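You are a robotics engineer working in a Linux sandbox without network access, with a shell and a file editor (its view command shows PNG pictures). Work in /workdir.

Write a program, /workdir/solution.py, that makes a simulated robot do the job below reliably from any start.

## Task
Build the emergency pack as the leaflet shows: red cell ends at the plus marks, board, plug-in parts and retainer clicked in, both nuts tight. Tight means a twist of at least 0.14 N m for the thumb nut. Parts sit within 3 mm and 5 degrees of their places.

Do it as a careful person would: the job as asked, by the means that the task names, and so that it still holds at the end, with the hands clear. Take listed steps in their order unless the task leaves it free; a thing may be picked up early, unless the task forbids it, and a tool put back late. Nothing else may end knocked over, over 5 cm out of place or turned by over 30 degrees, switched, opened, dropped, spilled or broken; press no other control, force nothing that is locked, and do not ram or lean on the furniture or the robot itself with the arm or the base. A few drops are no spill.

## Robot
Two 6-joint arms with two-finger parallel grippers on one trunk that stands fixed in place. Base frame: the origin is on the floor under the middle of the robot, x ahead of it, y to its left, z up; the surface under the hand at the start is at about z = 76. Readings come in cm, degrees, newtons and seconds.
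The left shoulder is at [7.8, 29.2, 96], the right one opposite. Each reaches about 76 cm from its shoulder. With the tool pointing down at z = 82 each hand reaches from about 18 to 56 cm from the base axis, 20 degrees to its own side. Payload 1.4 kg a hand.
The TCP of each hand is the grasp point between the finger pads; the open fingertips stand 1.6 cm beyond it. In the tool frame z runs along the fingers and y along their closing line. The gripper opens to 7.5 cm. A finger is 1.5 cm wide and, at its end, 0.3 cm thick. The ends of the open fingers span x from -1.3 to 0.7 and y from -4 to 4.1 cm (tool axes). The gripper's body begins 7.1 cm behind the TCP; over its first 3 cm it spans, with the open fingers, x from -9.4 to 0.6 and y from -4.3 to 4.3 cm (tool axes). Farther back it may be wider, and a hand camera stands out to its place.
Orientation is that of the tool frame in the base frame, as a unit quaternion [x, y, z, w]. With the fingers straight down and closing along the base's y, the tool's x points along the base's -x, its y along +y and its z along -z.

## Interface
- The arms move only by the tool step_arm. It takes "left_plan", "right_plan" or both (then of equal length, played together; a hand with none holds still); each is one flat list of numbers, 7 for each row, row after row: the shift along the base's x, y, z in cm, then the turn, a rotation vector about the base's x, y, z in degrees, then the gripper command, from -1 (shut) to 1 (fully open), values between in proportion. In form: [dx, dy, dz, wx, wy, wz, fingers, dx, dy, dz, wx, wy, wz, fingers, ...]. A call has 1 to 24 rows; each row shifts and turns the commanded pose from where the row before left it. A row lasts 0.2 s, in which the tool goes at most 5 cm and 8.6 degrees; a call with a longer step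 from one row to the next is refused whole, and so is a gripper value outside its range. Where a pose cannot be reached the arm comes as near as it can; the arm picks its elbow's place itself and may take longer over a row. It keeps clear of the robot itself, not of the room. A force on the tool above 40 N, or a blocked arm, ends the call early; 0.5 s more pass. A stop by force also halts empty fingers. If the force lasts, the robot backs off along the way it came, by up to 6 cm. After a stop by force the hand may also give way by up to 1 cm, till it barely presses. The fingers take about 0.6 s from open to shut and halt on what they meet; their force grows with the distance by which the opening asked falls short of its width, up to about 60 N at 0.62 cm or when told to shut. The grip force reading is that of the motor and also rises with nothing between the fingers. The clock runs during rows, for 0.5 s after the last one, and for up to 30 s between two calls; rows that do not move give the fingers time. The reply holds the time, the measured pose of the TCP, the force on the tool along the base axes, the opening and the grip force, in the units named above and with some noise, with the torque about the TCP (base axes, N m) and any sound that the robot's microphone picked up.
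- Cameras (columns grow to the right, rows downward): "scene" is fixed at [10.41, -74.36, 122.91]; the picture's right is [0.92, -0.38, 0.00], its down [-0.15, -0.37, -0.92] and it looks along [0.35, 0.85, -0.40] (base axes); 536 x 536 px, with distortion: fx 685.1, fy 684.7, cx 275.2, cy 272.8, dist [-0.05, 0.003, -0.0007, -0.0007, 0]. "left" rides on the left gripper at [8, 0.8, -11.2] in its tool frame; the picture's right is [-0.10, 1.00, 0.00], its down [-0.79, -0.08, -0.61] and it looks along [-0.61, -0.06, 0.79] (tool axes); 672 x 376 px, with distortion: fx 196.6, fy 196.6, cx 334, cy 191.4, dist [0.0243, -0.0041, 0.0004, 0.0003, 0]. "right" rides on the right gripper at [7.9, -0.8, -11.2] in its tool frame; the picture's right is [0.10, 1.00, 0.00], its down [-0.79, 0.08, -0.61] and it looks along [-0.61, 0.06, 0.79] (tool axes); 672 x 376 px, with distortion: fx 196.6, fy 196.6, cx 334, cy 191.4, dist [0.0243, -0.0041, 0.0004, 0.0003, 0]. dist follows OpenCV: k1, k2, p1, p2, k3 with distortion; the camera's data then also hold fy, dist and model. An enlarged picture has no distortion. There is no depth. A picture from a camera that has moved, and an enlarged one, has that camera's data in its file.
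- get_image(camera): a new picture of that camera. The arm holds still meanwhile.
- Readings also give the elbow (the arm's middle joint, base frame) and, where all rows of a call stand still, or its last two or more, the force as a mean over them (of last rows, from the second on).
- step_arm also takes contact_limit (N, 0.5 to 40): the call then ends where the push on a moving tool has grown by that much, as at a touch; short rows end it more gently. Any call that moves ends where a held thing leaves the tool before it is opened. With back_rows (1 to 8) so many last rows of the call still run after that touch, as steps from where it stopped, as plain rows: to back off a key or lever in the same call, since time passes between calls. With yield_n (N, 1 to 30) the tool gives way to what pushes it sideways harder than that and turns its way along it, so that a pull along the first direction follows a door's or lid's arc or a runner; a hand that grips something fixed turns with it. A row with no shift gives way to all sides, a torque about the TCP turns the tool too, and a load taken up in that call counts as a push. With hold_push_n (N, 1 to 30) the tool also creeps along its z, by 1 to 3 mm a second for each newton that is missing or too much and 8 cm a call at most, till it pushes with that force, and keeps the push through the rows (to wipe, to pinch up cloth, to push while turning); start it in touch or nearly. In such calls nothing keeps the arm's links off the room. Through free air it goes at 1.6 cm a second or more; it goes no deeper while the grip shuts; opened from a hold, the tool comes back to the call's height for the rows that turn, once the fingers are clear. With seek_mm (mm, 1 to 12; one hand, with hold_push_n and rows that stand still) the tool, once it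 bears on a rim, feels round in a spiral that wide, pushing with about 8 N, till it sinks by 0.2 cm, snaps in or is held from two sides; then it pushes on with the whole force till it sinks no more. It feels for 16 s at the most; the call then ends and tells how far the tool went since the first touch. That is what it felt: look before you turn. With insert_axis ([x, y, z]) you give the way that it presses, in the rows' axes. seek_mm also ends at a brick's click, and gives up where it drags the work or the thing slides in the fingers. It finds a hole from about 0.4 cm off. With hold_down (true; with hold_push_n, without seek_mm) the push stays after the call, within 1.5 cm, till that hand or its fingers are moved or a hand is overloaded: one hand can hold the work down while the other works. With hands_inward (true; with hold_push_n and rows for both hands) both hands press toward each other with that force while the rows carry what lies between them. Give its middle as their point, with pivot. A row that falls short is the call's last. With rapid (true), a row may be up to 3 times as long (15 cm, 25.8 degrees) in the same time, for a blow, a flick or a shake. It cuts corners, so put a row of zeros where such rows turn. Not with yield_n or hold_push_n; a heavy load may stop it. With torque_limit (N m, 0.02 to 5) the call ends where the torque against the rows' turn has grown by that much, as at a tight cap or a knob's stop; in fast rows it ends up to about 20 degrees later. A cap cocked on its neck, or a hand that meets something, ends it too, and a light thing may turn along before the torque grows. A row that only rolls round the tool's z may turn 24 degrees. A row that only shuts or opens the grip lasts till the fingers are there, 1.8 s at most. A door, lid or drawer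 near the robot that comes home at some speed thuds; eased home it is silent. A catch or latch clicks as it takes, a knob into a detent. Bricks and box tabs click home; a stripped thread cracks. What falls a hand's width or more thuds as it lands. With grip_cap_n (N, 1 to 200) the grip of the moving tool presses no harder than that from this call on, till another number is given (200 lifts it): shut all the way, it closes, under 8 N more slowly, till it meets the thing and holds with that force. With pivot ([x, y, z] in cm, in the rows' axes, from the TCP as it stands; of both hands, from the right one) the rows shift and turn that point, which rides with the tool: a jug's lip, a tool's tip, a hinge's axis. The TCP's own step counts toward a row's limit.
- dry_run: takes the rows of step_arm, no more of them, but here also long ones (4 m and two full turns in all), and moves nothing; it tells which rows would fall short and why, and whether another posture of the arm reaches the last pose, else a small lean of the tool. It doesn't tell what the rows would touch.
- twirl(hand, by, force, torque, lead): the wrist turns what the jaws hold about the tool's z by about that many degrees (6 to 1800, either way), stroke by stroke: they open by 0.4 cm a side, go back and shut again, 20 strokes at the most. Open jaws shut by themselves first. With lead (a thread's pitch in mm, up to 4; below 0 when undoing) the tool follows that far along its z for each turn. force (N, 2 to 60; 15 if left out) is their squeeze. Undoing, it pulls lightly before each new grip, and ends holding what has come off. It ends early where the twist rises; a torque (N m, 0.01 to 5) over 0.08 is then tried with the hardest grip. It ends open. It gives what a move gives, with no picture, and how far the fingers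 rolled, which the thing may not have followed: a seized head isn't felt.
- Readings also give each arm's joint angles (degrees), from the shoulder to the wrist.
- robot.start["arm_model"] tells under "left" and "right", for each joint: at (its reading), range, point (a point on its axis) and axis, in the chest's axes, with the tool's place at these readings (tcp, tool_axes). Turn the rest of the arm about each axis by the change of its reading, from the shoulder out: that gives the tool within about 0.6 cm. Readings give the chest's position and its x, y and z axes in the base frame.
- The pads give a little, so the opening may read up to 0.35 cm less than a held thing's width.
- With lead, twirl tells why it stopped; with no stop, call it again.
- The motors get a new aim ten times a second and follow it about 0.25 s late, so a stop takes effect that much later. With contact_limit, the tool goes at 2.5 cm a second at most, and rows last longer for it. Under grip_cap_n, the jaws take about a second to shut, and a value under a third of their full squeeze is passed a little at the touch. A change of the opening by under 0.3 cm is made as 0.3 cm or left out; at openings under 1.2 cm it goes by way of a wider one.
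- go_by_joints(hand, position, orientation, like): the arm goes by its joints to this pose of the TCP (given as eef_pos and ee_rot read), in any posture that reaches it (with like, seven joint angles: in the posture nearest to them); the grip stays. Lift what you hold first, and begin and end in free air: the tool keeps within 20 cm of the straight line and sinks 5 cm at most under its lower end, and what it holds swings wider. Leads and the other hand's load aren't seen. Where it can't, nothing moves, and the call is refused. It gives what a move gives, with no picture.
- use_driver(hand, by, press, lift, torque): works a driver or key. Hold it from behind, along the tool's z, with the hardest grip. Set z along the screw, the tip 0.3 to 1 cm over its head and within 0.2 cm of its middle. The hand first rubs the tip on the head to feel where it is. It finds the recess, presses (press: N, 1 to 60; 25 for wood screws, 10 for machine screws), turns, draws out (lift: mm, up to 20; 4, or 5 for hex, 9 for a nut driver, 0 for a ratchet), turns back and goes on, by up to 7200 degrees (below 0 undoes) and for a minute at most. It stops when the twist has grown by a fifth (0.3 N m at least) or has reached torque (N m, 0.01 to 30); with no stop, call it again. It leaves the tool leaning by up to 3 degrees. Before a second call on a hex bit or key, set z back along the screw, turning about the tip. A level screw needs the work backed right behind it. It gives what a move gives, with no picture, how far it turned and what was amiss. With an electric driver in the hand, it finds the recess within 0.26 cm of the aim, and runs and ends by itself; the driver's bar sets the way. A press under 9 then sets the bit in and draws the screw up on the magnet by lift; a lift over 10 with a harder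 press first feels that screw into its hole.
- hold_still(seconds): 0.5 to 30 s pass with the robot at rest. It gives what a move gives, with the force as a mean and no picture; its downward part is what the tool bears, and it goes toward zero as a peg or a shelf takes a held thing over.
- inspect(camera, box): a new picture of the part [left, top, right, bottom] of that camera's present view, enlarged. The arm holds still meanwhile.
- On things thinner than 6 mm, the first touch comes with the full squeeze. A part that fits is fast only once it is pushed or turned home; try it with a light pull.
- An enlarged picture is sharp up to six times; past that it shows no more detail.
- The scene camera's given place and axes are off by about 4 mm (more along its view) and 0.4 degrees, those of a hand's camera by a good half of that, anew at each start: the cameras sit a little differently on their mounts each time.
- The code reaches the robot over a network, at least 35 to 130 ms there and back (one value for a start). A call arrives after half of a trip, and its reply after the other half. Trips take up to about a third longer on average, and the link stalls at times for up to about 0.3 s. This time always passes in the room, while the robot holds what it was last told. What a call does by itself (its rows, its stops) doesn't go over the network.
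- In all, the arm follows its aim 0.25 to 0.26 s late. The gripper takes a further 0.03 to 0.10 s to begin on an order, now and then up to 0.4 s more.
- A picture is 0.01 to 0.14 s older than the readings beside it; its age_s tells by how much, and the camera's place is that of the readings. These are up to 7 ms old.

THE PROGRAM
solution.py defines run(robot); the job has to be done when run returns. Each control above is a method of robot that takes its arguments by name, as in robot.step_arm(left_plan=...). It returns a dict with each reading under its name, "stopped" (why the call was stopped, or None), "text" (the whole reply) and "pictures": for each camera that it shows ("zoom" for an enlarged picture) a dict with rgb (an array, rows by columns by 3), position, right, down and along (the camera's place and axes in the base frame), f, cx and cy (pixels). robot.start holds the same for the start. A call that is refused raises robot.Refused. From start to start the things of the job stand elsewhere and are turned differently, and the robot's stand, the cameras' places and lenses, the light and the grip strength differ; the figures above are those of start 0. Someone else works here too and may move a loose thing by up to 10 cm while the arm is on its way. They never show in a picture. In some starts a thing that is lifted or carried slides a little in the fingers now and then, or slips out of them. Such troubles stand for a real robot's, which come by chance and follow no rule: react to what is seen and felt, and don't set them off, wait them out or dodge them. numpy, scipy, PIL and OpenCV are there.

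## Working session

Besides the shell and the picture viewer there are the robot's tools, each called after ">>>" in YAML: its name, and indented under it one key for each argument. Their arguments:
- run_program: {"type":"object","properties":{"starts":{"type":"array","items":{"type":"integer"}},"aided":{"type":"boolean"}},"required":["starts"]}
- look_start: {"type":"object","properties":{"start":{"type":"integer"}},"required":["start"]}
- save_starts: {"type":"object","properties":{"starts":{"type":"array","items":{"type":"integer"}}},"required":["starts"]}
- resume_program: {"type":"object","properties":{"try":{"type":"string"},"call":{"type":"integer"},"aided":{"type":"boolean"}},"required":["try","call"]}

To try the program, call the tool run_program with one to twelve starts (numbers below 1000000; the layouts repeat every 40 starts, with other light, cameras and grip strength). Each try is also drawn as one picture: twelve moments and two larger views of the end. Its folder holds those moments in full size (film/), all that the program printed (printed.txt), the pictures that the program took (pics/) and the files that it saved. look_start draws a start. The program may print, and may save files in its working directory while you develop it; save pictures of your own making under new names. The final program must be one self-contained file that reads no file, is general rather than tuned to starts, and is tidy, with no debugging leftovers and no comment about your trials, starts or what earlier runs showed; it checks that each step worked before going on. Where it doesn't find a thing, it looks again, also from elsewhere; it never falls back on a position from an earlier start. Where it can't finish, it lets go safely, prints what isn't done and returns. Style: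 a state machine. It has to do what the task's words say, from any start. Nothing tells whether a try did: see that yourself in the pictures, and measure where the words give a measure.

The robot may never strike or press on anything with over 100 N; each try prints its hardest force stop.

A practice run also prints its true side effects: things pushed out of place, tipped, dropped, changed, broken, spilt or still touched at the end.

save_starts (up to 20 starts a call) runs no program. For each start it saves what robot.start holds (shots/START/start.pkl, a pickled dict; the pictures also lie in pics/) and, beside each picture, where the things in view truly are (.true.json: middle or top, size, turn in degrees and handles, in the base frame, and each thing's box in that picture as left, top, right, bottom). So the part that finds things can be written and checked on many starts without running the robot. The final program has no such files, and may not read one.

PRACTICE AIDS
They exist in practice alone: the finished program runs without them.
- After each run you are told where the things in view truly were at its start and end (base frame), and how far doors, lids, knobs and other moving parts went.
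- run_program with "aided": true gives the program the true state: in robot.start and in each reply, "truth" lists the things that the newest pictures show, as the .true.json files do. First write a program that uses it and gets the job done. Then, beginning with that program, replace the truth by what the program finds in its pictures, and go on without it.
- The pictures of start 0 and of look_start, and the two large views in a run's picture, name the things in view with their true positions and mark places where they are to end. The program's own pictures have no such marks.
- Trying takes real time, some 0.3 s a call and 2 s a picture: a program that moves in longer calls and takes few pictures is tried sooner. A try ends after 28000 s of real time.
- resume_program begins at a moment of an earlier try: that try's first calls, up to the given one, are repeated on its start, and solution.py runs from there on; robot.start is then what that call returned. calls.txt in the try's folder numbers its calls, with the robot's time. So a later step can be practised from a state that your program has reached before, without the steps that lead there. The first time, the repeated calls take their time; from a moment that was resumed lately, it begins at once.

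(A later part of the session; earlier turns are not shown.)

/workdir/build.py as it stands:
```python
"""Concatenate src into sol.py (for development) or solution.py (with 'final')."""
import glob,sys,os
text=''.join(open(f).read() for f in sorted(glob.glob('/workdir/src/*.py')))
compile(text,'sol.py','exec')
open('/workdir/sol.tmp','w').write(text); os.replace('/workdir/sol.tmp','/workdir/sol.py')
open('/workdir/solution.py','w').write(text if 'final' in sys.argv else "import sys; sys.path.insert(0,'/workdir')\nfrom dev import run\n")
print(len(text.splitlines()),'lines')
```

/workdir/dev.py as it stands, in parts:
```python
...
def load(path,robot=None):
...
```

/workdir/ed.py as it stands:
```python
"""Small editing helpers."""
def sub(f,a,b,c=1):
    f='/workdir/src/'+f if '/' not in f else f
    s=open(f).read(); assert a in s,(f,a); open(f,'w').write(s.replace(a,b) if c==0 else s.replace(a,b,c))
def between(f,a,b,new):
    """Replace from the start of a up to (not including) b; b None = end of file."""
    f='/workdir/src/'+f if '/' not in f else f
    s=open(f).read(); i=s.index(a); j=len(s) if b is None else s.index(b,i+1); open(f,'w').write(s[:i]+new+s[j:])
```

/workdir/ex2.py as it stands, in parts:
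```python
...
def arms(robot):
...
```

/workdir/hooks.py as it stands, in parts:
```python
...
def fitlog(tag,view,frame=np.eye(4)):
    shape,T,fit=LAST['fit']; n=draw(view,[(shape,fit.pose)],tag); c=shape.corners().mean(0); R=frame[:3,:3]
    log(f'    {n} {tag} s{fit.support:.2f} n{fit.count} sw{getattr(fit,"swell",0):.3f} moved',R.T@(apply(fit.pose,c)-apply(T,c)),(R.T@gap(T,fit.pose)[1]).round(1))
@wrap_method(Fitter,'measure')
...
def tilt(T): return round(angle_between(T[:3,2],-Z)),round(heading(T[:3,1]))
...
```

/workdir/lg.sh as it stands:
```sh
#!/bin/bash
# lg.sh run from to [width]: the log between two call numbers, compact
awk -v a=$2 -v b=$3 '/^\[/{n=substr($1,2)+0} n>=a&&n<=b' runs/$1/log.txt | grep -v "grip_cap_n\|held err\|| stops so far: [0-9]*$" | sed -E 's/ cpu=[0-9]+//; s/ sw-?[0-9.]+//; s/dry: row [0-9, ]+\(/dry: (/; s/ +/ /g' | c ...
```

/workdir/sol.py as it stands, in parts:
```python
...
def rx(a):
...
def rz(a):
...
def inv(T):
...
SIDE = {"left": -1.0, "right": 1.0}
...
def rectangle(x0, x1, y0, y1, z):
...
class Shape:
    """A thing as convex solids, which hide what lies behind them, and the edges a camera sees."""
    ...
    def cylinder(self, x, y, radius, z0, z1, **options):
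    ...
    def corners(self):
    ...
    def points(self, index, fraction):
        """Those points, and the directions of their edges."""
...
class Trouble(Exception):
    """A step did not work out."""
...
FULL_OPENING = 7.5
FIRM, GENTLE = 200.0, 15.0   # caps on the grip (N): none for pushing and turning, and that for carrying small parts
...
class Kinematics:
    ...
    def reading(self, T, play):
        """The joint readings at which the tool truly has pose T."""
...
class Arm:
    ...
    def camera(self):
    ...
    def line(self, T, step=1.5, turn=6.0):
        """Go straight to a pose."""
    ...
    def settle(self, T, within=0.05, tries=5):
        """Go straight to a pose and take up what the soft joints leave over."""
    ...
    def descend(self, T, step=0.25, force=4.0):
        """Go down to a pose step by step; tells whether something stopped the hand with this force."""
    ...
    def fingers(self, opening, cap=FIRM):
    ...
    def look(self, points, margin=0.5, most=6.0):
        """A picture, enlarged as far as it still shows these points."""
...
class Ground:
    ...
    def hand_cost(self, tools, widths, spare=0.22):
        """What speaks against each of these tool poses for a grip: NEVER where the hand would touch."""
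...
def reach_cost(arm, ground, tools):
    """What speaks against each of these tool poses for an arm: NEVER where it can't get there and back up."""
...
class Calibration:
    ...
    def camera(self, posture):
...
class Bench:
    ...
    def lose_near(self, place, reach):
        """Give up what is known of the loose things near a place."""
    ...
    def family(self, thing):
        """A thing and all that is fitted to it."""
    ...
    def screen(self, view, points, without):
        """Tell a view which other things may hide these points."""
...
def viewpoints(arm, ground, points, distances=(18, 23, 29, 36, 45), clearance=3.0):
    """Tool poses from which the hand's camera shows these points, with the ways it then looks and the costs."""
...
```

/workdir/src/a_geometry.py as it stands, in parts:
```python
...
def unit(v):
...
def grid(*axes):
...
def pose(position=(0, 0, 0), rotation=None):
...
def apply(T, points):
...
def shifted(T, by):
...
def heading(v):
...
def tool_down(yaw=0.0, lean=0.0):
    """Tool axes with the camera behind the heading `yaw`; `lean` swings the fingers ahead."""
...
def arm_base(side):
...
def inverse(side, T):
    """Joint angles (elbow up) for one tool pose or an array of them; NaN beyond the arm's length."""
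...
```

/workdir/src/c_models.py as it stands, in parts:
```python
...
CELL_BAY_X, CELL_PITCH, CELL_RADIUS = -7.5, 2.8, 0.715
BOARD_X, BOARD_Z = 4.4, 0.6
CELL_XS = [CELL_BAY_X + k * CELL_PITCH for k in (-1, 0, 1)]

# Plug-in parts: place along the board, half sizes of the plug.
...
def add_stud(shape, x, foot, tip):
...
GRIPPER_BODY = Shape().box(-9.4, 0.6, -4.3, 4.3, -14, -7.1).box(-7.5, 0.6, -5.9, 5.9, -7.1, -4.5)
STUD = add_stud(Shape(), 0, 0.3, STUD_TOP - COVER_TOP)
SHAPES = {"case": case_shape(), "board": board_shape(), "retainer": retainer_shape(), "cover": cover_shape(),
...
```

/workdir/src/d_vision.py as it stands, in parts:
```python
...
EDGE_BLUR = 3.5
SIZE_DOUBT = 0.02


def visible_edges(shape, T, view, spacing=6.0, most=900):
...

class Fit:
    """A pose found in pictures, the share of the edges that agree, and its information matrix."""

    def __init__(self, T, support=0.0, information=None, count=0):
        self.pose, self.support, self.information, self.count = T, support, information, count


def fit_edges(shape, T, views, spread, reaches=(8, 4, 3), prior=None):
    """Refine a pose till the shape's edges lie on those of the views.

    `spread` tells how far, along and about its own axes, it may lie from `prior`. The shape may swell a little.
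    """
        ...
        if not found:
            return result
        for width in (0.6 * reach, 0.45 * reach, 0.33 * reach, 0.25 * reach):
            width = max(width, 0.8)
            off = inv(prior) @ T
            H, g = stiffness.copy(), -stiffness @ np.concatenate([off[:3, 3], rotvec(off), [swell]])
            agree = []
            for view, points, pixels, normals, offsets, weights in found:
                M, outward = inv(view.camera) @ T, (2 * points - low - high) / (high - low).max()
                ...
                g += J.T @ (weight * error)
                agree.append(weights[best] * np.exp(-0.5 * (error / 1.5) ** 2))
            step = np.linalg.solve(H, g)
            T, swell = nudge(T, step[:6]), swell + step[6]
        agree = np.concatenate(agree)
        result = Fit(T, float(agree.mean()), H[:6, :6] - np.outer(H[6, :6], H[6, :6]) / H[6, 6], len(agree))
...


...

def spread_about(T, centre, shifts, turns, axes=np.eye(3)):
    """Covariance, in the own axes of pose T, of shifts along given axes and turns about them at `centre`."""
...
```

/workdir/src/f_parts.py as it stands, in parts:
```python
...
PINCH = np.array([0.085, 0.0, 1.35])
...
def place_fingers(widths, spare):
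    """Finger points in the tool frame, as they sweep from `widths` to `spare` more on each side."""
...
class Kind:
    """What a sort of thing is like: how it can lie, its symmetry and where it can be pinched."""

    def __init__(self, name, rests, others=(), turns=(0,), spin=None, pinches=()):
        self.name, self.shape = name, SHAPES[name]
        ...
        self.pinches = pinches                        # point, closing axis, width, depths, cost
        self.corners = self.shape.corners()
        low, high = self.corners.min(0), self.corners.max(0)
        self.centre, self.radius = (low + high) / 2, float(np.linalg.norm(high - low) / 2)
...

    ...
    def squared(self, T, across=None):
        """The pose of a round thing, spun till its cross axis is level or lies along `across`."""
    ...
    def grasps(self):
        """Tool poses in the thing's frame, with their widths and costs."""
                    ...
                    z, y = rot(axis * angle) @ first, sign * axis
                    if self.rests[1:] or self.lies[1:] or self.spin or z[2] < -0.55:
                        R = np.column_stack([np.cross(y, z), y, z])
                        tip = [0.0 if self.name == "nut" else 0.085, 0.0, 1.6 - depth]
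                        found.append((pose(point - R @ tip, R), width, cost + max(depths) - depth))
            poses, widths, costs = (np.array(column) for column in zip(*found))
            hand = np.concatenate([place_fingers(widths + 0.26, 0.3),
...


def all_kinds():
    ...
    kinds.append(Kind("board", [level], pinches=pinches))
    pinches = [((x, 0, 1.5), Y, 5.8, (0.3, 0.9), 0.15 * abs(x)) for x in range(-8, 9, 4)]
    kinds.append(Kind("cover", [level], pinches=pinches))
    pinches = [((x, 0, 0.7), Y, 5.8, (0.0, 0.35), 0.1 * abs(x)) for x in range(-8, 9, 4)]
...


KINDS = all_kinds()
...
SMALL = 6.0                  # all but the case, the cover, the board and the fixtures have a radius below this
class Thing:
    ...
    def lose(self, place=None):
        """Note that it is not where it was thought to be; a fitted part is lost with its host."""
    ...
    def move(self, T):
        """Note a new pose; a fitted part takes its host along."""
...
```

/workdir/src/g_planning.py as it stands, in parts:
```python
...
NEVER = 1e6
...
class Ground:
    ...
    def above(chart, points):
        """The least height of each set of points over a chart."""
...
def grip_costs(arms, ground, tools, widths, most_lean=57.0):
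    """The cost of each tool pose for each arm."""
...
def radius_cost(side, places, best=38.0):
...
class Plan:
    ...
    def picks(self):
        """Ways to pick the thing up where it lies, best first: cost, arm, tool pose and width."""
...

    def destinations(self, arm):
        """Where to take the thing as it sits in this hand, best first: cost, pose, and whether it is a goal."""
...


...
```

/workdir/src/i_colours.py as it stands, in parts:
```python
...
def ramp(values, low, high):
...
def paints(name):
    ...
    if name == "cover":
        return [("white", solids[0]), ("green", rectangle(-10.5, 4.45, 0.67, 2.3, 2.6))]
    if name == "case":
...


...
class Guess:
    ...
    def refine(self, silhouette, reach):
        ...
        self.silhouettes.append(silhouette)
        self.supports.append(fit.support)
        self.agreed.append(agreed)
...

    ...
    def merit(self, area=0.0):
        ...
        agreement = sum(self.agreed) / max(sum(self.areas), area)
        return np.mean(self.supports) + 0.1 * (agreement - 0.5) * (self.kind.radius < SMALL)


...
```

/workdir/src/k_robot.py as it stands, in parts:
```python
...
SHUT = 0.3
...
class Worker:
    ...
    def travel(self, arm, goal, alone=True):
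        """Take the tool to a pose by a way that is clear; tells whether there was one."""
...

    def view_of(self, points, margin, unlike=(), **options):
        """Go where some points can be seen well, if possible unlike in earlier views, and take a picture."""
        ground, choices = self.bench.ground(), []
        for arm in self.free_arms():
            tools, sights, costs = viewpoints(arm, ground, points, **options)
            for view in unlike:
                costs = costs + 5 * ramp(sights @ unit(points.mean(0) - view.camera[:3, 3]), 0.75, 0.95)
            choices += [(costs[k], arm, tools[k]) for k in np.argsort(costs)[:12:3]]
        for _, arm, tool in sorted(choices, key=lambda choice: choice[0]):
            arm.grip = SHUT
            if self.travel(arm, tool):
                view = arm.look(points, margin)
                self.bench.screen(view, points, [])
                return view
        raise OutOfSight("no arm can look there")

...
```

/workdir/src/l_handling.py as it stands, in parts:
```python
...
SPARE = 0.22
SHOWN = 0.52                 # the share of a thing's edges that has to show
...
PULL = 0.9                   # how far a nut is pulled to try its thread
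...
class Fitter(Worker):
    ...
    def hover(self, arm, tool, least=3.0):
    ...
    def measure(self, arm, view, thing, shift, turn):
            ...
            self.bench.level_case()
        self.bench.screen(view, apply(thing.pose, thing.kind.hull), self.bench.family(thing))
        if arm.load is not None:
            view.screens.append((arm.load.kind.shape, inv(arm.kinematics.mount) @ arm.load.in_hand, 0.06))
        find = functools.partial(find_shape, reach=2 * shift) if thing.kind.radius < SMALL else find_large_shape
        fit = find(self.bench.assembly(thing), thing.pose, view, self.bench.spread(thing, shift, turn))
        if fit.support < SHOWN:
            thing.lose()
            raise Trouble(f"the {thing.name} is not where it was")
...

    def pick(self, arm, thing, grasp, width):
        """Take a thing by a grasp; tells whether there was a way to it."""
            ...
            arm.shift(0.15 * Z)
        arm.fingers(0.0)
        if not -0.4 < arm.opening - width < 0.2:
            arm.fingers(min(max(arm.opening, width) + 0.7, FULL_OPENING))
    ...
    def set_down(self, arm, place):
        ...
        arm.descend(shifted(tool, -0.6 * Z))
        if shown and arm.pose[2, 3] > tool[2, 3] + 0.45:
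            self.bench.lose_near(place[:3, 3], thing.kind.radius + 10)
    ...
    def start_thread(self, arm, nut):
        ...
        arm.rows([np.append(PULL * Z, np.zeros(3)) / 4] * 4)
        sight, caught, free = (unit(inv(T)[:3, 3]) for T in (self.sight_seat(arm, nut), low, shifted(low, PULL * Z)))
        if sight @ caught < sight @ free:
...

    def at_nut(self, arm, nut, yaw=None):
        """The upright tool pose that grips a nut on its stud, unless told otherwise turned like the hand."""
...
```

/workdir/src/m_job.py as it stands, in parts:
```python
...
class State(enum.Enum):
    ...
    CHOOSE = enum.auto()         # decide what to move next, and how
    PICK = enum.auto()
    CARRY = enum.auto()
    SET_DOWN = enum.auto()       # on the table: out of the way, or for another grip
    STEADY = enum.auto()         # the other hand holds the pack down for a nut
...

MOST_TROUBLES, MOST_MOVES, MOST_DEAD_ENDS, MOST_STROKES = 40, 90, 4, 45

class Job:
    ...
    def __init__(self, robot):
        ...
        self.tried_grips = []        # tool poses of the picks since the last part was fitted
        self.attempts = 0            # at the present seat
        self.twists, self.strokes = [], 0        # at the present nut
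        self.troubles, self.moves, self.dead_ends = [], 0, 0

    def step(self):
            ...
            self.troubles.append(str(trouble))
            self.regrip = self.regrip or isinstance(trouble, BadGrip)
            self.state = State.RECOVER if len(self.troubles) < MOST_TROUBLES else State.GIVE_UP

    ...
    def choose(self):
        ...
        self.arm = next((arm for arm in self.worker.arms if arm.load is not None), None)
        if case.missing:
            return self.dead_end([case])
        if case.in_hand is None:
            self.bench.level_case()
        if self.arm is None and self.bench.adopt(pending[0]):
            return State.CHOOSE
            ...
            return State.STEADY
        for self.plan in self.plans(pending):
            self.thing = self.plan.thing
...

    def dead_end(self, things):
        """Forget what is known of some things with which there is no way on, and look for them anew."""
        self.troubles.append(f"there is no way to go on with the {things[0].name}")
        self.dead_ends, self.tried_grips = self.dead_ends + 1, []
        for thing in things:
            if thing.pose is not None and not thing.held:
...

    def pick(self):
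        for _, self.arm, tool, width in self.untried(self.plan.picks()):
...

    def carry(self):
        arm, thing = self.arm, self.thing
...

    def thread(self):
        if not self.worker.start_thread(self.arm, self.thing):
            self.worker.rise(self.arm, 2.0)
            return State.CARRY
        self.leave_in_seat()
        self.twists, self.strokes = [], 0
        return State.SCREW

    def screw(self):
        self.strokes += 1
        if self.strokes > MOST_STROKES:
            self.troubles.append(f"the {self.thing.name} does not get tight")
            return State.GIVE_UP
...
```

View /workdir/tmp/m.jpg

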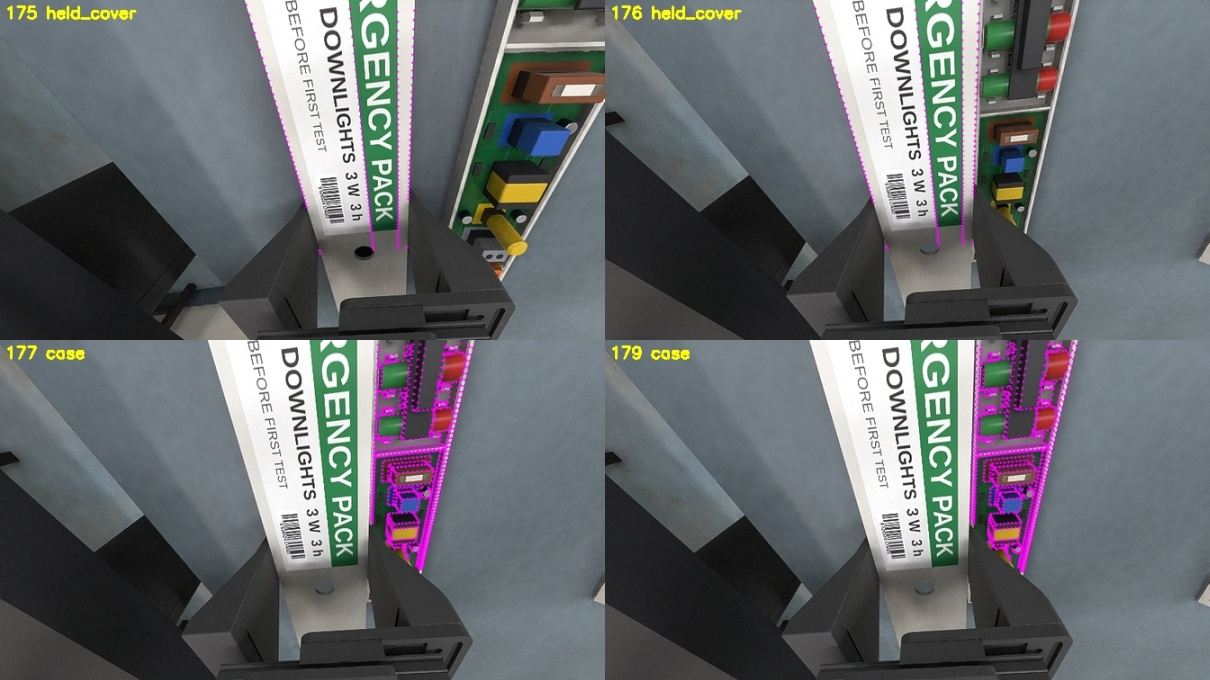

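```bash
cd /workdir && cat > tmp/e.py <<'EOF'
from ed import *
between('d_vision.py','class Fit:','def fit_edges','''class Fit:
    """A pose found in pictures, the share of the edges that agree, and its information matrix.

    `lengthwise` is that share among the edges that tell the place along the shape's own x.
    """

    def __init__(self, T, support=0.0, information=None, lengthwise=0.0):
        self.pose, self.support, self.information, self.lengthwise = T, support, information, lengthwise


''')
sub('d_vision.py','            agree = []\n','            agree, telling = [], []\n')
sub('d_vision.py','''                agree.append(weights[best] * np.exp(-0.5 * (error / 1.5) ** 2))
''','''                agree.append(weights[best] * np.exp(-0.5 * (error / 1.5) ** 2))
                telling.append(pull[:, 0] ** 2 / (pull ** 2).sum(1))
''')
between('d_vision.py','        agree = np.concatenate(agree)','    return result\n\n\ndef search_edges','''        agree, telling = np.concatenate(agree), np.concatenate(telling)
        information = H[:6, :6] - np.outer(H[6, :6], H[6, :6]) / H[6, 6]
        result = Fit(T, float(agree.mean()), information, (agree @ telling + 0.5) / (telling.sum() + 0.5))
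''')
EOF
PYTHONPATH=. python3 tmp/e.py; grep -n "\.count\b" src/*.py hooks.py | cut -c1-140; sed -i 's/ n{fit.count} sw{getattr(fit,"swell",0):.3f}/ l{fit.lengthwise:.2f}/; s/n{fit.count}/l{fit.lengthwise:.2f}/' hooks.py; python3 build.py; cat > tmp/c1.py <<'EOF'
from dev import *
import collections
rows=collections.defaultdict(list)
for f in sorted(glob.glob('runs/033*/dbg/*.pkl')):
    tag=os.path.basename(f)[4:-4]
    if tag not in('cover','held_cover','seat_cover','case','board','held_case'): continue
    view,items=load(f); shape,T=items[0]
    if np.abs(T[:3,:3]@T[:3,:3].T-np.eye(3)).max()>1e-3: continue
    fit=fit_edges(shape,T,[view],[0.05,0.05,0.05,.3,.3,.3],(3,))
    out=[]
    if 'cover' in tag: out=[round(fit_edges(shape,T@pose(d*X),[view],[0.05,0.05,0.05,.3,.3,.3],(3,)).lengthwise,2) for d in (-3,-1,1,3)]
    if fit.support>0.52: rows[tag].append((round(fit.lengthwise,2),round(fit.support,2),f[14:-4].replace('/dbg/',':'),out))
for k,v in rows.items():
    v.sort(); print(k,len(v)); 
    for r in v[:6 if 'cover' not in k else 9]: print('   ',*r)
print([r[-1] for r in rows['cover']][-12:])
EOF
./py tmp/c1.py | sed 's/np.float64//g'
```

```text
src/k_robot.py:103:        return all(sides.count(side) >= 3 for side in SIDE)
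hooks.py:32:    log(f'    {n} {tag} s{fit.support:.2f} n{fit.count} sw{getattr(fit,"swell",0):.3f} moved',R.T@(apply(fit.pose,c)-apply(T,c))
hooks.py:88:    if shape is STUD: n=draw(views[0],[(STUD,fit.pose)],'stud'); log(f'    {n} stud s{fit.support:.2f} n{fit.count}',(inv(T)@fit
2962 lines
board 163
    0.61 0.77 56:116_board []
    0.66 0.8 56:114_board []
    0.71 0.75 13:060_board []
    0.72 0.76 13:117_board []
    0.72 0.78 15:079_board []
    0.73 0.78 56:117_board []
cover 40
    0.06 0.62 15:004_cover [(0.14), (0.08), (0.15), (0.17)]
    0.06 0.81 15:212_cover [(0.9), (0.07), (0.05), (0.07)]
    0.13 0.59 15:003_cover [(0.1), (0.14), (0.2), (0.16)]
    0.15 0.62 15:002_cover [(0.18), (0.12), (0.22), (0.1)]
    0.16 0.86 15:174_cover [(0.94), (0.14), (0.24), (0.22)]
    0.19 0.85 15:193_cover [(0.81), (0.15), (0.23), (0.24)]
    0.21 0.67 15:001_cover [(0.12), (0.1), (0.17), (0.09)]
    0.75 0.76 19:157_cover [(0.05), (0.08), (0.13), (0.1)]
    0.86 0.89 17:091_cover [(0.16), (0.16), (0.14), (0.16)]
held_cover 55
    0.05 0.67 15:220_held_cover [(0.94), (0.06), (0.05), (0.08)]
    0.05 0.7 15:213_held_cover [(0.95), (0.06), (0.06), (0.08)]
    0.06 0.67 15:214_held_cover [(0.91), (0.08), (0.06), (0.09)]
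    0.06 0.68 15:216_held_cover [(0.92), (0.06), (0.06), (0.08)]
    0.06 0.68 15:218_held_cover [(0.93), (0.07), (0.06), (0.09)]
    0.06 0.68 15:222_held_cover [(0.94), (0.06), (0.06), (0.08)]
    0.06 0.69 15:226_held_cover [(0.97), (0.06), (0.06), (0.09)]
    0.06 0.7 15:224_held_cover [(0.94), (0.06), (0.05), (0.08)]
    0.06 0.71 15:228_held_cover [(0.99), (0.07), (0.06), (0.08)]
case 244
    0.05 0.52 12:221_case []
    0.41 0.54 13:291_case []
    0.45 0.52 86:043_case []
    0.45 0.53 86:040_case []
    0.47 0.75 12:223_case []
    0.48 0.67 56:207_case []
held_case 14
    0.67 0.71 86:030_held_case []
    0.69 0.74 19:036_held_case []
    0.72 0.71 86:031_held_case []
    0.77 0.71 12:034_held_case []
    0.78 0.71 12:033_held_case []
    0.78 0.71 14:033_held_case []
seat_cover 6
    0.92 0.94 56:165_seat_cover [(0.31), (0.09), (0.11), (0.14)]
    0.93 0.96 86:164_seat_cover [(0.31), (0.09), (0.1), (0.09)]
    0.93 0.99 19:165_seat_cover [(0.3), (0.07), (0.07), (0.07)]
    0.98 0.99 12:154_seat_cover [(0.37), (0.2), (0.2), (0.38)]
    0.98 0.99 13:258_seat_cover [(0.42), (0.27), (0.16), (0.2)]
    0.99 0.99 17:168_seat_cover [(0.39), (0.11), (0.2), (0.44)]
[[(0.18), (0.07), (0.08), (0.08)], [(0.3), (0.07), (0.11), (0.08)], [(0.25), (0.2), (0.08), (0.08)], [(0.44), (0.1), (0.18), (0.3)], [(0.15), (0.13), (0.08), (0.13)], [(0.37), (0.27), (0.18), (0.46)], [(0.36), (0.33), (0.2), (0.1)], [(0.1), (0.09), (0.1), (0.13)], [(0.35), (0.11), (0.27), (0.27)], [(0.39), (0.11), (0.21), (0.27)], [(0.4), (0.18), (0.07), (0.06)], [(0.38), (0.12), (0.55), (0.29)]]
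```

```bash
cd /workdir && for a in "15 429 431" "15 737 738" "17 1088 1133" "91 650 651" "86 380 470" "17 733 734" "91 444 445"; do set -- $a; echo "== $1"; ./lg.sh 033_start$1 $2 $3 170 | grep -v "^\[.*CHOOSE\|RECOVER\|^ -> \|dry:\|view \|hover" | head -24; done
```

```text
== 15
[429] t=539 PICK selector
 pick left selector [31.99 41.97 76.6 ] width 1.40 lean/y (40, 180) q [-47. 54. 93. 64. 64. 36.]
 47 selector s0.87 n147 moved [0.02 0.11 0.01] [ 0.4 -0.3 0.2]
 descend 0.81:2 0.33:2 0.23:5 0.25:4 0.35:-0
 TROUBLE the fingers meet something beside the selector
== 15
[737] t=870 PICK mains
 pick left mains [38.19 25.77 77. ] width 2.30 lean/y (0, 30) q [ 13. 32. 111. 37. 90. -47.]
 84 mains s0.88 n160 moved [-0.11 -0.15 0.01] [-0.3 -0.1 -0.1]
 descend 1.10:3 0.95:16 1.06:1
 TROUBLE the fingers meet something beside the mains
== 17
[1088] t=1241 PICK retainer
 pick left retainer [44.71 41.45 77.5 ] width 3.20 lean/y (25, 144) q [-13. 30. 113. 18. 106. 39.]
 140 retainer s0.42 n523 moved [0.28 0.1 0.11] [0.1 0.2 1.7]
 TROUBLE the retainer is not where it was
[1095] t=1250 LOCATE retainer
 examine [44.71 41.45 77.5 ] ['retainer']
 found retainer [44.99 41.51 77.63] up [ 0. 0.96 -0.28] yaw x/y 147 57 err [ 0.39 -0.59 0.03] (true yaw 148.0 tilt 108)
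[1103] t=1261 LOCATE retainer
[1103] t=1261 PICK retainer
 pick left retainer [44.99 41.51 77.63] width 3.20 lean/y (9, 147) q [-18. 40. 94. 40. 95. 39.]
 143 retainer s0.79 n546 moved [ 0.05 0.06 -0.07] [ 0.8 -0.4 0.1]
 descend 0.80:2 0.36:2 -0.05:2
 144 held_retainer s0.72 n458 moved [-0.01 0.02 0.02] [-0.7 -1.3 -0.9]
[1119] t=1279 CARRY retainer
[1122] t=1282 SET_DOWN retainer
 145 held_retainer s0.78 n450 moved [-0.02 0. -0.03] [-0. 1.5 -0. ]
 descend 1.12:-1 0.82:-0 0.61:4 0.52:13 0.60:-2
[1132] t=1292 PICK retainer
 pick left retainer [26. 46.1 76.9] width 3.60 lean/y (40, 180) q [-58. 55. 91. 69. 70. 25.]
 146 retainer s0.66 n466 moved [-0.01 0.32 0.15] [-0.2 0.2 -0.6]
 descend 0.87:1 0.49:2 0.48:2 0.21:5 0.32:-3
 TROUBLE the fingers meet something beside the retainer
== 91
[650] t=762 PICK lamp
 pick right lamp [ 43.93 -33.97 76.55] width 1.80 lean/y (35, 0) q [-26. 56. 84. 57. 59. 59.]
 77 lamp s0.75 n125 moved [ 0.03 -0.02 0.04] [0.1 0.2 0. ]
 descend 1.01:2 0.45:1 0.21:4 0.30:1
 TROUBLE the fingers meet something beside the lamp
== 86
[408] t=466 CHECK board
 44 case s0.64 n1087 moved [0.04 0.12 0.06] [-0.1 -0. -0.1]
 45 seat_board s0.82 n890 moved [ 0.11 -0.22 0.28] [-2.7 -0.4 0.1]
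 truth in case board [4.59 0.02 2. ] want [4.4 0. 1.65] yaw 0.0 tilt 3 case [43.3, -5.4, 78.5] -79.0
 TROUBLE the board is not in its seat
[413] t=472 LOCATE board
 examine [ 42.78 -10.32 77.72] ['board']
 found board [ 42.72 -10.49 77.92] up [ 0.04 -0. 1. ] yaw x/y -80 10 err [-1.48 -0.59 -0.08] (true yaw -79.0 tilt 3)
[424] t=489 LOCATE board
[424] t=489 PICK board
 pick right board [ 42.72 -10.49 77.92] width 2.20 lean/y (2, -170) q [ 36. 47. 82. 52. 92. -64.]
 48 board s0.78 n610 moved [0.09 0.03 0.05] [ 0.2 -0.3 -0.1]
 descend 1.36:2 0.86:1 0.34:1 -0.03:1
 49 held_board s0.79 n539 moved [0.05 0.01 0.01] [-0.2 -0.1 0.1]
[443] t=512 CARRY board
[446] t=516 INSERT board
 50 held_board s0.79 n482 moved [-0. 0.01 -0. ] [-0.1 -0.1 -0. ]
 51 case s0.88 n101 moved [-0.07 0.05 0.01] [-0.1 0.2 -0. ]
 52 held_board s0.81 n489 moved [ 0. -0.01 -0.02] [0.3 0.2 0. ]
 53 case s0.94 n146 moved [-0.02 -0.01 0.03] [-0.1 0.1 0. ]
 #471 step_arm {} F [-4.7, -1.3, 16.0] g 49.5 M 0.1 o 2.11 z 78.78 | | heard: snap
 push 0.90:1 0.74:1 0.57:1 0.46:1 0.36:2 0.22:0 0.08:2 0.05:3 0.00:4 -0.04:9 -0.05:8 -0.14:10 -0.17:12 -0.22:13 -0.35:17*
 entered -0.06
== 17
[733] t=844 SET_DOWN button
 spin 0.0 up 1.00 yaw -89.8
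 89 held_button s0.93 n102 moved [ 0. 0. -0.01] [-0. 0. -0.]
 descend 1.14:-1 0.97:2 0.99:11 1.22:-1
 TROUBLE something lies under the button
== 91
[444] t=542 SET_DOWN fuse
 53 held_fuse s0.90 n115 moved [ 0.32 0.01 -0.21] [ 0. 3.1 -0. ]
 descend 1.15:3 1.13:2 1.05:4 1.22:-1
 TROUBLE something lies under the fuse
```

```bash
cd /workdir && cat > tmp/e.py <<'EOF'
from ed import *
# 1. long shapes: the cross edges must agree too
between('d_vision.py','class Fit:','def fit_edges','''class Fit:
    """A pose found in pictures, the share of the edges that agree, and its information matrix."""

    def __init__(self, T, support=0.0, information=None):
        self.pose, self.support, self.information = T, support, information


''')
between('d_vision.py','        agree, telling = np.concatenate(agree)','    return result\n\n\ndef search_edges','''        agree, crossing = np.concatenate(agree), np.concatenate(crossing)
        lengthwise = (agree @ crossing + 0.5) / (crossing.sum() + 0.5) if high[0] - low[0] > LONG else 1.0
        result = Fit(T, min(agree.mean(), lengthwise + 0.1), H[:6, :6] - np.outer(H[6, :6], H[6, :6]) / H[6, 6])
''')
sub('d_vision.py','telling','crossing',0)
sub('d_vision.py','SIZE_DOUBT = 0.02\n','SIZE_DOUBT = 0.02\nLONG = 20.0                  # a longer shape fits only where its few cross edges agree as well\n')
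# 2. cover grips with a cue in view
sub('f_parts.py','spin=None, pinches=()):','spin=None, pinches=(), cues=None):')
sub('f_parts.py','''        self.corners = self.shape.corners()
''','''        self.cues = cues                              # x of its cross edges, where the hand's camera has to see one
        self.corners = self.shape.corners()
''')
sub('f_parts.py','''                    if self.rests[1:] or self.lies[1:] or self.spin or z[2] < -0.55:
                        R = np.column_stack([np.cross(y, z), y, z])
''','''                    R = np.column_stack([np.cross(y, z), y, z])
                    cued = self.cues is None or any(1.5 < (x - point[0]) * np.sign(R[0, 0]) < 8.3 for x in self.cues)
                    if cued and (self.lies[1:] or self.spin or z[2] < -0.55):
''')
sub('f_parts.py','''0.15 * abs(x)) for x in range(-8, 9, 4)]
    kinds.append(Kind("cover", [level], pinches=pinches))''','''0.15 * abs(x)) for x in (-8, -5.5, -2.5, 0, 4, 8)]
    kinds.append(Kind("cover", [level], pinches=pinches, cues=(-14, *LABEL_ENDS, 14)))''')
sub('c_models.py','rectangle(-10.5, 4.45, 0.67, 2.3, 2.6)','rectangle(*LABEL_ENDS, 0.67, 2.3, 2.6)')
sub('i_colours.py','rectangle(-10.5, 4.45, 0.67, 2.3, 2.6)','rectangle(*LABEL_ENDS, 0.67, 2.3, 2.6)')
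sub('c_models.py','BOARD_X, BOARD_Z = 4.4, 0.6\n','BOARD_X, BOARD_Z = 4.4, 0.6\nLABEL_ENDS = (-10.5, 4.45)\n')
# 3. which way up a nut is
sub('c_models.py','STUD = add_stud(','COLLAR = Shape().cylinder(0, 0, 0.7, 0, 0.36)\nSTUD = add_stud(')
sub('d_vision.py','def spread_about(','''def wrong_way_up(T, view):
    """Whether a slanting view shows a nut's collar on top though this pose has it below, or the other way round."""
    if abs(T[2, 2]) < 0.8 or abs(unit(T[:3, 3] - view.camera[:3, 3]) @ T[:3, 2]) > 0.96:
        return False
    face = T @ (pose(1.3 * Z) if T[2, 2] > 0 else pose(0.36 * Z, rx(180)))
    return (fit_edges(COLLAR, face, [view], [0.04] * 3 + [1.0] * 3, (4, 3)).support > 0.4) == (T[2, 2] > 0)


def spread_about(''')
sub('i_colours.py','self.supports.append(fit.support)','self.supports.append(fit.support - 0.3 * (self.kind.name == "nut" and wrong_way_up(fit.pose, silhouette.view)))')
sub('l_handling.py','''        if fit.support < SHOWN:
            thing.lose()''','''        if fit.support < SHOWN or thing.kind.name == "nut" and wrong_way_up(fit.pose, view):
            thing.lose()''')
# 4. colour has to agree
sub('i_colours.py','''        return np.mean(self.supports) + 0.1 * (agreement - 0.5) * (self.kind.radius < SMALL)
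''','''        lacking = max((-0.15 if self.kind.name == "lamp" else 0.25) - agreement, 0)
        return np.mean(self.supports) + (0.1 * (agreement - 0.5) - 0.4 * lacking) * (self.kind.radius < SMALL)
''')
# 5. a hand with a small load may look
between('k_robot.py','        ground, choices = self.bench.ground(), []','        raise OutOfSight','''        ground, choices = self.bench.ground(), []
        for arm in (arm for arm in self.arms if arm.load is None or arm.load.kind.radius < SMALL):
            tools, sights, costs = viewpoints(arm, ground, points, **options)
            for view in unlike:
                costs = costs + 5 * ramp(sights @ unit(points.mean(0) - view.camera[:3, 3]), 0.75, 0.95)
            choices += [(costs[k] + 20 * (arm.load is not None), arm, tools[k]) for k in np.argsort(costs)[:12:3]]
        for _, arm, tool in sorted(choices, key=lambda choice: choice[0]):
            arm.grip = SHUT if arm.load is None else arm.grip
            if self.travel(arm, tool):
                view = arm.look(points, margin)
                self.screen(arm, view, points, [])
                return view
''')
sub('k_robot.py','    def view_of(self','''    def screen(self, arm, view, points, without):
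        """Tell a hand's view what may hide these points: things on the bench, and the hand's load."""
        self.bench.screen(view, points, without)
        if arm.load is not None:
            view.screens.append((arm.load.kind.shape, inv(arm.kinematics.mount) @ arm.load.in_hand, 0.06))

    def view_of(self''')
between('l_handling.py','        self.bench.screen(view, apply(thing.pose, thing.kind.hull), self.bench.family(thing))','        find = functools','''        self.screen(arm, view, apply(thing.pose, thing.kind.hull), self.bench.family(thing))
''')
# 6. thresholds
sub('l_handling.py','tool[2, 3] + 0.45:','tool[2, 3] + 0.8:')
# 8. approach / pick / drag
between('l_handling.py','    def pick(self, arm','        arm.fingers(0.0)\n        if not -0.4','''    def approach(self, arm, thing, grasp, width):
        """Bring the open fingers on both sides of a thing; tells whether there was a way to it."""
        kind = thing.kind
        arm.grip = min(width + 2.0, FULL_OPENING)
        if not self.hover(arm, kind.squared(thing.pose) @ grasp):
            return False
        before = thing.middle
        self.measure(arm, arm.look(apply(thing.pose, kind.hull), 1.0), thing, 0.3, 3.0)
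        if np.linalg.norm(thing.middle - before) > 0.7:
            raise Trouble(f"the {thing.name} has been moved")
        tool = kind.squared(thing.pose) @ grasp
        arm.grip = min(width + 2 * SPARE + 0.1, FULL_OPENING)
        ground = self.bench.ground()
        clear = 0.4 - ground.above(ground.near, apply(tool, place_fingers(width, SPARE)))
        arm.settle(shifted(tool, max(clear, 0.8) * Z))
        if arm.descend(tool, 0.5):
            if arm.pose[2, 3] > tool[2, 3] + 0.45:
                self.bench.lose_near(thing.middle, 2.0)
                raise Trouble(f"the fingers meet something beside the {thing.name}")
            arm.shift(0.1 * Z)
        return True

    def drag(self, arm, thing, grasp, width, shift):
        """Pinch a thing gently and draw it over the table; tells whether there was a way to it."""
        if not self.approach(arm, thing, grasp, width):
            return False
        arm.fingers(0.0, GENTLE)
        thing.move(shifted(thing.pose, shift))
        arm.line(shifted(arm.pose, shift + 0.3 * Z), 0.7)
        arm.fingers(min(width + 0.7, FULL_OPENING))
        self.rise(arm, 3.0)
        return True

    def pick(self, arm, thing, grasp, width):
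        """Take a thing by a grasp; tells whether there was a way to it."""
        kind = thing.kind
        if not self.approach(arm, thing, grasp, width):
            return False
''')
sub('g_planning.py','    def destinations(self, arm):','''    def handy_shift(self):
        """A shift over free ground that brings the thing well into reach; None if there is none."""
        hull = apply(self.thing.pose, self.thing.kind.hull)
        shifts = np.array([length * rz(way)[:, 0] for length, way in grid((3, 5, 8), range(0, 360, 15))])
        swept = hull + shifts[:, None, None] * np.linspace(0.25, 1, 4)[:, None, None]
        costs = np.min([radius_cost(side, self.thing.middle + shifts) for side in SIDE], 0)
        costs += np.maximum(24 - hull[:, 0].min() - shifts[:, 0], 0) + 0.1 * np.linalg.norm(shifts, axis=1)
        costs += NEVER * (self.ground.above(self.ground.near, swept).min(1) < -0.3)
        return shifts[costs.argmin()] if costs.min() < NEVER else None

    def drags(self, ground, shift):
        """Like the picks, but with the fingers wider and askew, for dragging the thing; `ground` includes it."""
        small, options = self.thing.kind.radius < SMALL, []
        pinches = self.thing.kind.squared(self.thing.pose) @ self.grasps @ pose(PINCH)
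        widths = np.minimum(self.widths + 1.0, FULL_OPENING - 0.6)
        askew = grid((-30, -20, -10, 0, 10, 20, 30), [0], (0, 0.5)) if small else grid([0], (-12, 12), [0])
        for yaw, roll, back in askew:
            tools = pinches.copy()
            tools[:, :3, :3] = rz(yaw) @ pinches[:, :3, :3] @ rx(roll)
            tools[:, :2, 3] -= back * tools[:, :2, 2]
            tools = tools @ pose(-PINCH)
            costs = grip_costs(self.arms, ground, tools, widths) + self.grasp_costs + 0.03 * abs(yaw) + 2 * back
            costs += 0.2 * grip_costs(self.arms, self.ground, pose(shift + 0.3 * Z) @ tools, widths)
            options += [(costs[a, k], self.arms[a], tools[k], widths[k]) for a, k in np.argwhere(costs < 0.1 * NEVER)]
        return sorted(options, key=lambda option: option[0])

    def destinations(self, arm):''')
sub('m_job.py','''    PICK = enum.auto()
''','''    PICK = enum.auto()
    DRAG = enum.auto()           # a thing that lies too far or too near to be picked up
''')
between('m_job.py','        for self.plan in self.plans(pending):','    def dead_end','''        blocked = []
        for self.plan in self.plans(pending):
            self.thing = self.plan.thing
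            if self.arm is None and self.untried(self.plan.picks()):
                return State.PICK
            if self.arm is not None and self.arm.load is self.thing and self.plan.destinations(self.arm):
                return State.CARRY
            blocked.append(self.plan)
        if self.arm is None and blocked and blocked[0].to_go.min() < NEVER:
            self.plan, self.thing = blocked[0], blocked[0].thing
            return State.DRAG
        return self.dead_end(pending)

''')
between('m_job.py','    def pick(self):','    def carry','''    def grasp_of(self, tool):
        return inv(self.thing.kind.squared(self.thing.pose)) @ tool

    def pick(self):
        for _, self.arm, tool, width in self.untried(self.plan.picks()):
            self.tried_grips.append((self.arm, tool))
            if self.worker.pick(self.arm, self.thing, self.grasp_of(tool), width):
                self.attempts = self.fumbles = 0
                return State.CARRY
        return State.DRAG

    def drag(self):
        shift = self.plan.handy_shift()
        for _, arm, tool, width in [] if shift is None else self.untried(self.plan.drags(self.bench.ground(), shift)):
            self.tried_grips.append((arm, tool))
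            if self.worker.drag(arm, self.thing, self.grasp_of(tool), width, shift):
                self.tried_grips = []
                break
        self.arm = None
        return self.dead_end([self.thing])

''')
sub('m_job.py','''        self.dead_ends, self.tried_grips = self.dead_ends + 1, []
''','''        self.dead_ends += 1
        self.tried_grips = self.tried_grips if self.dead_ends % 2 else []
''')
# 7. troubles with a nut at its stud, and with the same load again and again
sub('m_job.py','''        self.attempts = 0            # at the present seat
''','''        self.attempts = 0            # at the present seat
        self.fumbles = 0             # troubles since the last pick
''')
sub('m_job.py','''            self.regrip = self.regrip or isinstance(trouble, BadGrip)
''','''            self.fumbles += 1
            self.regrip = self.regrip or isinstance(trouble, BadGrip)
''')
between('m_job.py','    def thread(self):','    def screw','''    def thread(self):
        self.twists, self.strokes, caught = [], 0, True
        try:
            caught = self.worker.start_thread(self.arm, self.thing)
        finally:
            if caught:
                self.leave_in_seat()
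        if not caught:
            self.worker.rise(self.arm, 2.0)
        return State.SCREW if caught else State.CARRY

''')
sub('m_job.py','''        if case.missing:
            return self.dead_end([case])
''','''        if case.missing:
            return self.dead_end([case])
        if self.arm is not None and self.fumbles > MOST_FUMBLES:
            return State.LAY_DOWN
''')
sub('m_job.py','MOST_TROUBLES, MOST_MOVES, MOST_DEAD_ENDS, MOST_STROKES = 40, 90, 4, 45','MOST_TROUBLES, MOST_FUMBLES, MOST_MOVES, MOST_DEAD_ENDS, MOST_STROKES = 40, 4, 90, 5, 45')
between('l_handling.py','        sight, caught, free = (unit(','    def at_nut','''        try:
            high = self.sight_seat(arm, nut)
        finally:
            arm.shift(-0.7 * PULL * Z)
        sight, caught, free = (unit(inv(T)[:3, 3]) for T in (high, low, shifted(low, PULL * Z)))
        return sight @ caught > sight @ free

''')
EOF
PYTHONPATH=. python3 tmp/e.py && sed -i 's/ l{fit.lengthwise:.2f}//' hooks.py && python3 build.py && cat > tmp/d1.py <<'EOF'
import sys; sys.path.insert(0,'tmp')
from p2 import *
import time
for run,n,name in (('033_start14',467,'fuse'),('033_start91',1122,'cover')):
    job=state(run,n,name); b=job.bench; b.case.seen[:3,:3]=Rotation.from_matrix(b.case.seen[:3,:3]).as_matrix()
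    plan=explain(job,name); t=time.time(); s=plan.handy_shift(); D=plan.drags(b.ground(),s); print(s,len(D),round(time.time()-t,1))
    job.tried_grips=[]
    for c,a,T,w in job.untried(D): print('  ',round(c,1),a.side,T[:3,3],tilt(T),'yz %.2f'%T[2,1],w,inverse(a.side,T).round())
print(len(KINDS['cover'].grasps()[0]))
EOF
./py tmp/d1.py; sed -n 70,140p hooks.py | cut -c1-200
```

```text
3049 lines
runs/033_start14/st/0527_CHOOSE.pkl
fuse at [76.05 37.96 76.5 ] up [ 1. -0. -0.] case [43.51  4.47 76.  ] -100 work [1.33]
 goal arms ['left', 'right'] goal [43.76  5.85 76.9 ] goal cost [0.   0.62] places 214 best between [0. 0.]
 here [1000000. 1000000.] to_go [0.   0.62] picks 0
[-8.  0.  0.] 0 0.1
runs/033_start91/st/1122_CHOOSE.pkl
cover at [20.6   9.83 77.3 ] up [0. 0. 1.] case [36.31  6.   76.  ] -79 work [0.14]
 goal arms ['left', 'right'] goal [36.31  6.01 77.3 ] goal cost [0.01 0.01] places 52 best between [0. 0.]
 here [1.96 8.08] to_go [0.01 0.01] picks 100
[5. 0. 0.] 98 0.1
   4.5 left [21.08 12.81 78.66] (23, 172) yz 0.20 6.8 [ 22.  15. 149.  22.  68. 105.]
   4.6 left [21.04 12.33 78.77] (13, -5) yz -0.21 6.8 [ 49.  20. 130.  35.  78. -46.]
   4.6 left [21.06 12.55 78.75] (19, -7) yz -0.20 6.8 [ 44.  14. 137.  29.  71. -51.]
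   4.6 left [21.03 12.11 78.76] (13, -3) yz -0.21 6.8 [ 53.  26. 123.  43.  84. -41.]
   4.7 left [21.07 12.76 78.69] (28, -9) yz -0.19 6.8 [ 38.  11. 143.  23.  63. -57.]
271
    TRACE[0]=[]; f0=arm.force[2]
    try: out=f(*a,**k); return out
    finally: log('   '+tag,' '.join(f'{z-z0:.2f}:{F-f0:.0f}'+'*'*c for z,F,c in TRACE[0])); TRACE[0]=None
@wrap_method(Arm,'push')
def _(f,self,z,*a): return traced('push',z,f,self,self,z,*a)
@wrap_method(Arm,'descend')
def _(f,self,T,*a,**k): return traced('descend',T[2,3],f,self,self,T,*a,**k)
@wrap_method(Fitter,'enter')
def _(f,self,arm,aim):
    out=f(self,arm,aim); log(f'   entered {out:.2f}'); return out
@wrap_method(Job,'step')
def _(f,self):
    n=len(self.troubles); f(self)
    for t in self.troubles[n:]: log('  TROUBLE',t)
    if self.worker.calibrated: self.worker.calibration.sightings={}
_fe=sol.fit_edges
def _fit(shape,T,views,*a,**k):
    fit=_fe(shape,T,views,*a,**k)
    if shape is STUD: n=draw(views[0],[(STUD,fit.pose)],'stud'); log(f'    {n} stud s{fit.support:.2f}',(inv(T)@fit.pose)[:3,3])
    return fit
sol.fit_edges=_fit
@wrap_method(Fitter,'find_stud')
def _(f,self,arm):
    f(self,arm); nut=arm.load; log('   stud at',nut.home[:3,3])
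_sp=sol.find_spin
def _spin(shape,T,view):
    U=_sp(shape,T,view); log('      spin',round(rotvec(inv(T)@U)[2],1),'up %.2f'%U[2,2],'yaw',round(heading(U[:,0]),1)); return U
sol.find_spin=_spin
@wrap_method(Fitter,'stroke')
def _(f,self,arm,nut,twists):
    n=len(twists); out=f(self,arm,nut,twists); r=ROBOT[0]; s=''
    if r.truth: t=min(r.truth['nut'][-2:],key=lambda t:np.linalg.norm(t['centre']-nut.home[:3,3])); s=f"true z {t['centre'][2]} yaw {t['yaw']}"
    log('  stroke',np.array(twists[n:]),'base',np.median(twists).round(2),out,s); return out
@wrap_method(Fitter,'start_thread')
def _(f,self,arm,nut):
    out=f(self,arm,nut); log('  caught',out); return out
@wrap_method(Fitter,'sight_nut')
def _(f,self,arm,nut):
    try: return f(self,arm,nut)
    finally:
        fitlog('onstud' if LAST['fit'][0] is nut.kind.shape else 'onstud_case',LAST['view'])
        if nut.pose is not None: log('      hand off',arm.pose[:3,3]-self.at_nut(arm,nut)[:3,3],f'level {nut.level-nut.home[2,3]:.2f}')
_fl=sol.find_large_shape
def _findl(shape,T,view,spread,*a):
    fit=_fl(shape,T,view,spread,*a); LAST['fit']=(shape,T,fit); LAST['view']=view; return fit
sol.find_large_shape=_findl
```

```bash
cd /workdir && cat > tmp/d2.py <<'EOF'
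import sys; sys.path.insert(0,'tmp')
from p2 import *
job=state('033_start14',467,'fuse'); b=job.bench; arm=job.worker.arms[0]; th=b.things['fuse']; g=b.ground()
print(arm.kinematics.errors)
out=rz(heading(th.middle-arm_base('left')))
for lean in (48,50,52,54,56):
  for roll in (0,20,35):
    row=[]
    for back in (0,0.4,0.8,1.2):
        T=pose(th.middle-back*out[:,0]+[0,0,0.0],out@tool_down(0,lean)@rz(roll))@pose(-PINCH)
        q=arm.kinematics.reading(T,arm.play); q0=inverse('left',T)
        row.append(f'{q[2]:5.1f}/{q0[2]:5.1f} r{min(reach_cost(arm,g,T[None])[0],9):.0f} h{min(g.hand_cost(T[None],np.array([3.]))[0],9):.0f}')
    print(lean,roll,row,'body %.2f'%(apply(T,BODY_POINTS)[:,2].min()-76),'tips %.2f'%(apply(T,place_fingers(3,0.27))[:,2].min()-76))
EOF
./py tmp/d2.py
```

```text
runs/033_start14/st/0527_CHOOSE.pkl
[-0.03  0.36  0.14 -0.22  1.33 -2.27  0.    0.06  0.04  1.12  1.25 -0.   -0.   -0.01 -0.16 -0.1  -0.06 -0.04 -0.17  0.01 -0.02 -0.1  -0.89  0.08]
48 0 ['  nan/  nan r9 h9', '  nan/  nan r9 h9', '  nan/  nan r9 h9', ' 17.4/ 21.6 r9 h9'] body 1.72 tips -0.06
48 20 ['  nan/  nan r9 h9', '  nan/  nan r9 h9', '  nan/  nan r9 h9', ' 23.4/ 25.8 r3 h9'] body 1.57 tips -0.56
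48 35 ['  nan/  nan r9 h9', '  nan/  nan r9 h9', ' 21.5/ 24.3 r9 h9', ' 29.8/ 31.5 r1 h9'] body 1.98 tips -0.87
50 0 ['  nan/  nan r9 h9', '  nan/ 17.5 r9 h9', ' 26.6/ 28.5 r2 h9', ' 32.8/ 34.3 r1 h9'] body 1.23 tips -0.07
50 20 ['  nan/  nan r9 h9', ' 20.3/ 23.4 r9 h9', ' 29.3/ 31.0 r1 h9', ' 34.8/ 36.2 r0 h9'] body 1.08 tips -0.58
50 35 [' 14.8/ 20.7 r9 h9', ' 27.8/ 29.6 r2 h9', ' 33.7/ 35.1 r1 h9', ' 38.2/ 39.5 r0 h9'] body 1.49 tips -0.90
52 0 [' 24.0/ 26.3 r3 h9', ' 31.2/ 32.8 r1 h9', ' 36.2/ 37.5 r0 h9', ' 40.4/ 41.5 r0 h9'] body 0.74 tips -0.08
52 20 [' 27.0/ 29.0 r2 h9', ' 33.2/ 34.6 r1 h9', ' 37.8/ 39.1 r0 h9', ' 41.7/ 42.8 r0 h9'] body 0.58 tips -0.60
52 35 [' 31.7/ 33.2 r1 h9', ' 36.6/ 37.9 r0 h9', ' 40.7/ 41.9 r0 h9', ' 44.2/ 45.3 r0 h9'] body 1.00 tips -0.93
54 0 [' 34.5/ 35.9 r0 h9', ' 38.9/ 40.1 r0 h9', ' 42.7/ 43.8 r0 h9', ' 46.0/ 47.0 r0 h9'] body 0.16 tips -0.08
54 20 [' 36.1/ 37.4 r0 h9', ' 40.2/ 41.4 r0 h9', ' 43.8/ 44.9 r0 h9', ' 47.0/ 48.1 r0 h9'] body 0.08 tips -0.62
54 35 [' 38.9/ 40.2 r0 h9', ' 42.7/ 43.8 r0 h9', ' 46.0/ 47.1 r0 h9', ' 49.1/ 50.0 r0 h9'] body 0.52 tips -0.95
56 0 [' 41.0/ 42.2 r0 h9', ' 44.6/ 45.6 r0 h9', ' 47.7/ 48.7 r0 h9', ' 50.6/ 51.5 r0 h9'] body -0.43 tips -0.08
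56 20 [' 42.2/ 43.3 r0 h9', ' 45.6/ 46.6 r0 h9', ' 48.6/ 49.6 r0 h9', ' 51.5/ 52.4 r0 h9'] body -0.51 tips -0.64
56 35 [' 44.3/ 45.4 r0 h9', ' 47.5/ 48.5 r0 h9', ' 50.4/ 51.3 r0 h9', ' 53.1/ 54.0 r0 h9'] body 0.03 tips -0.98
```

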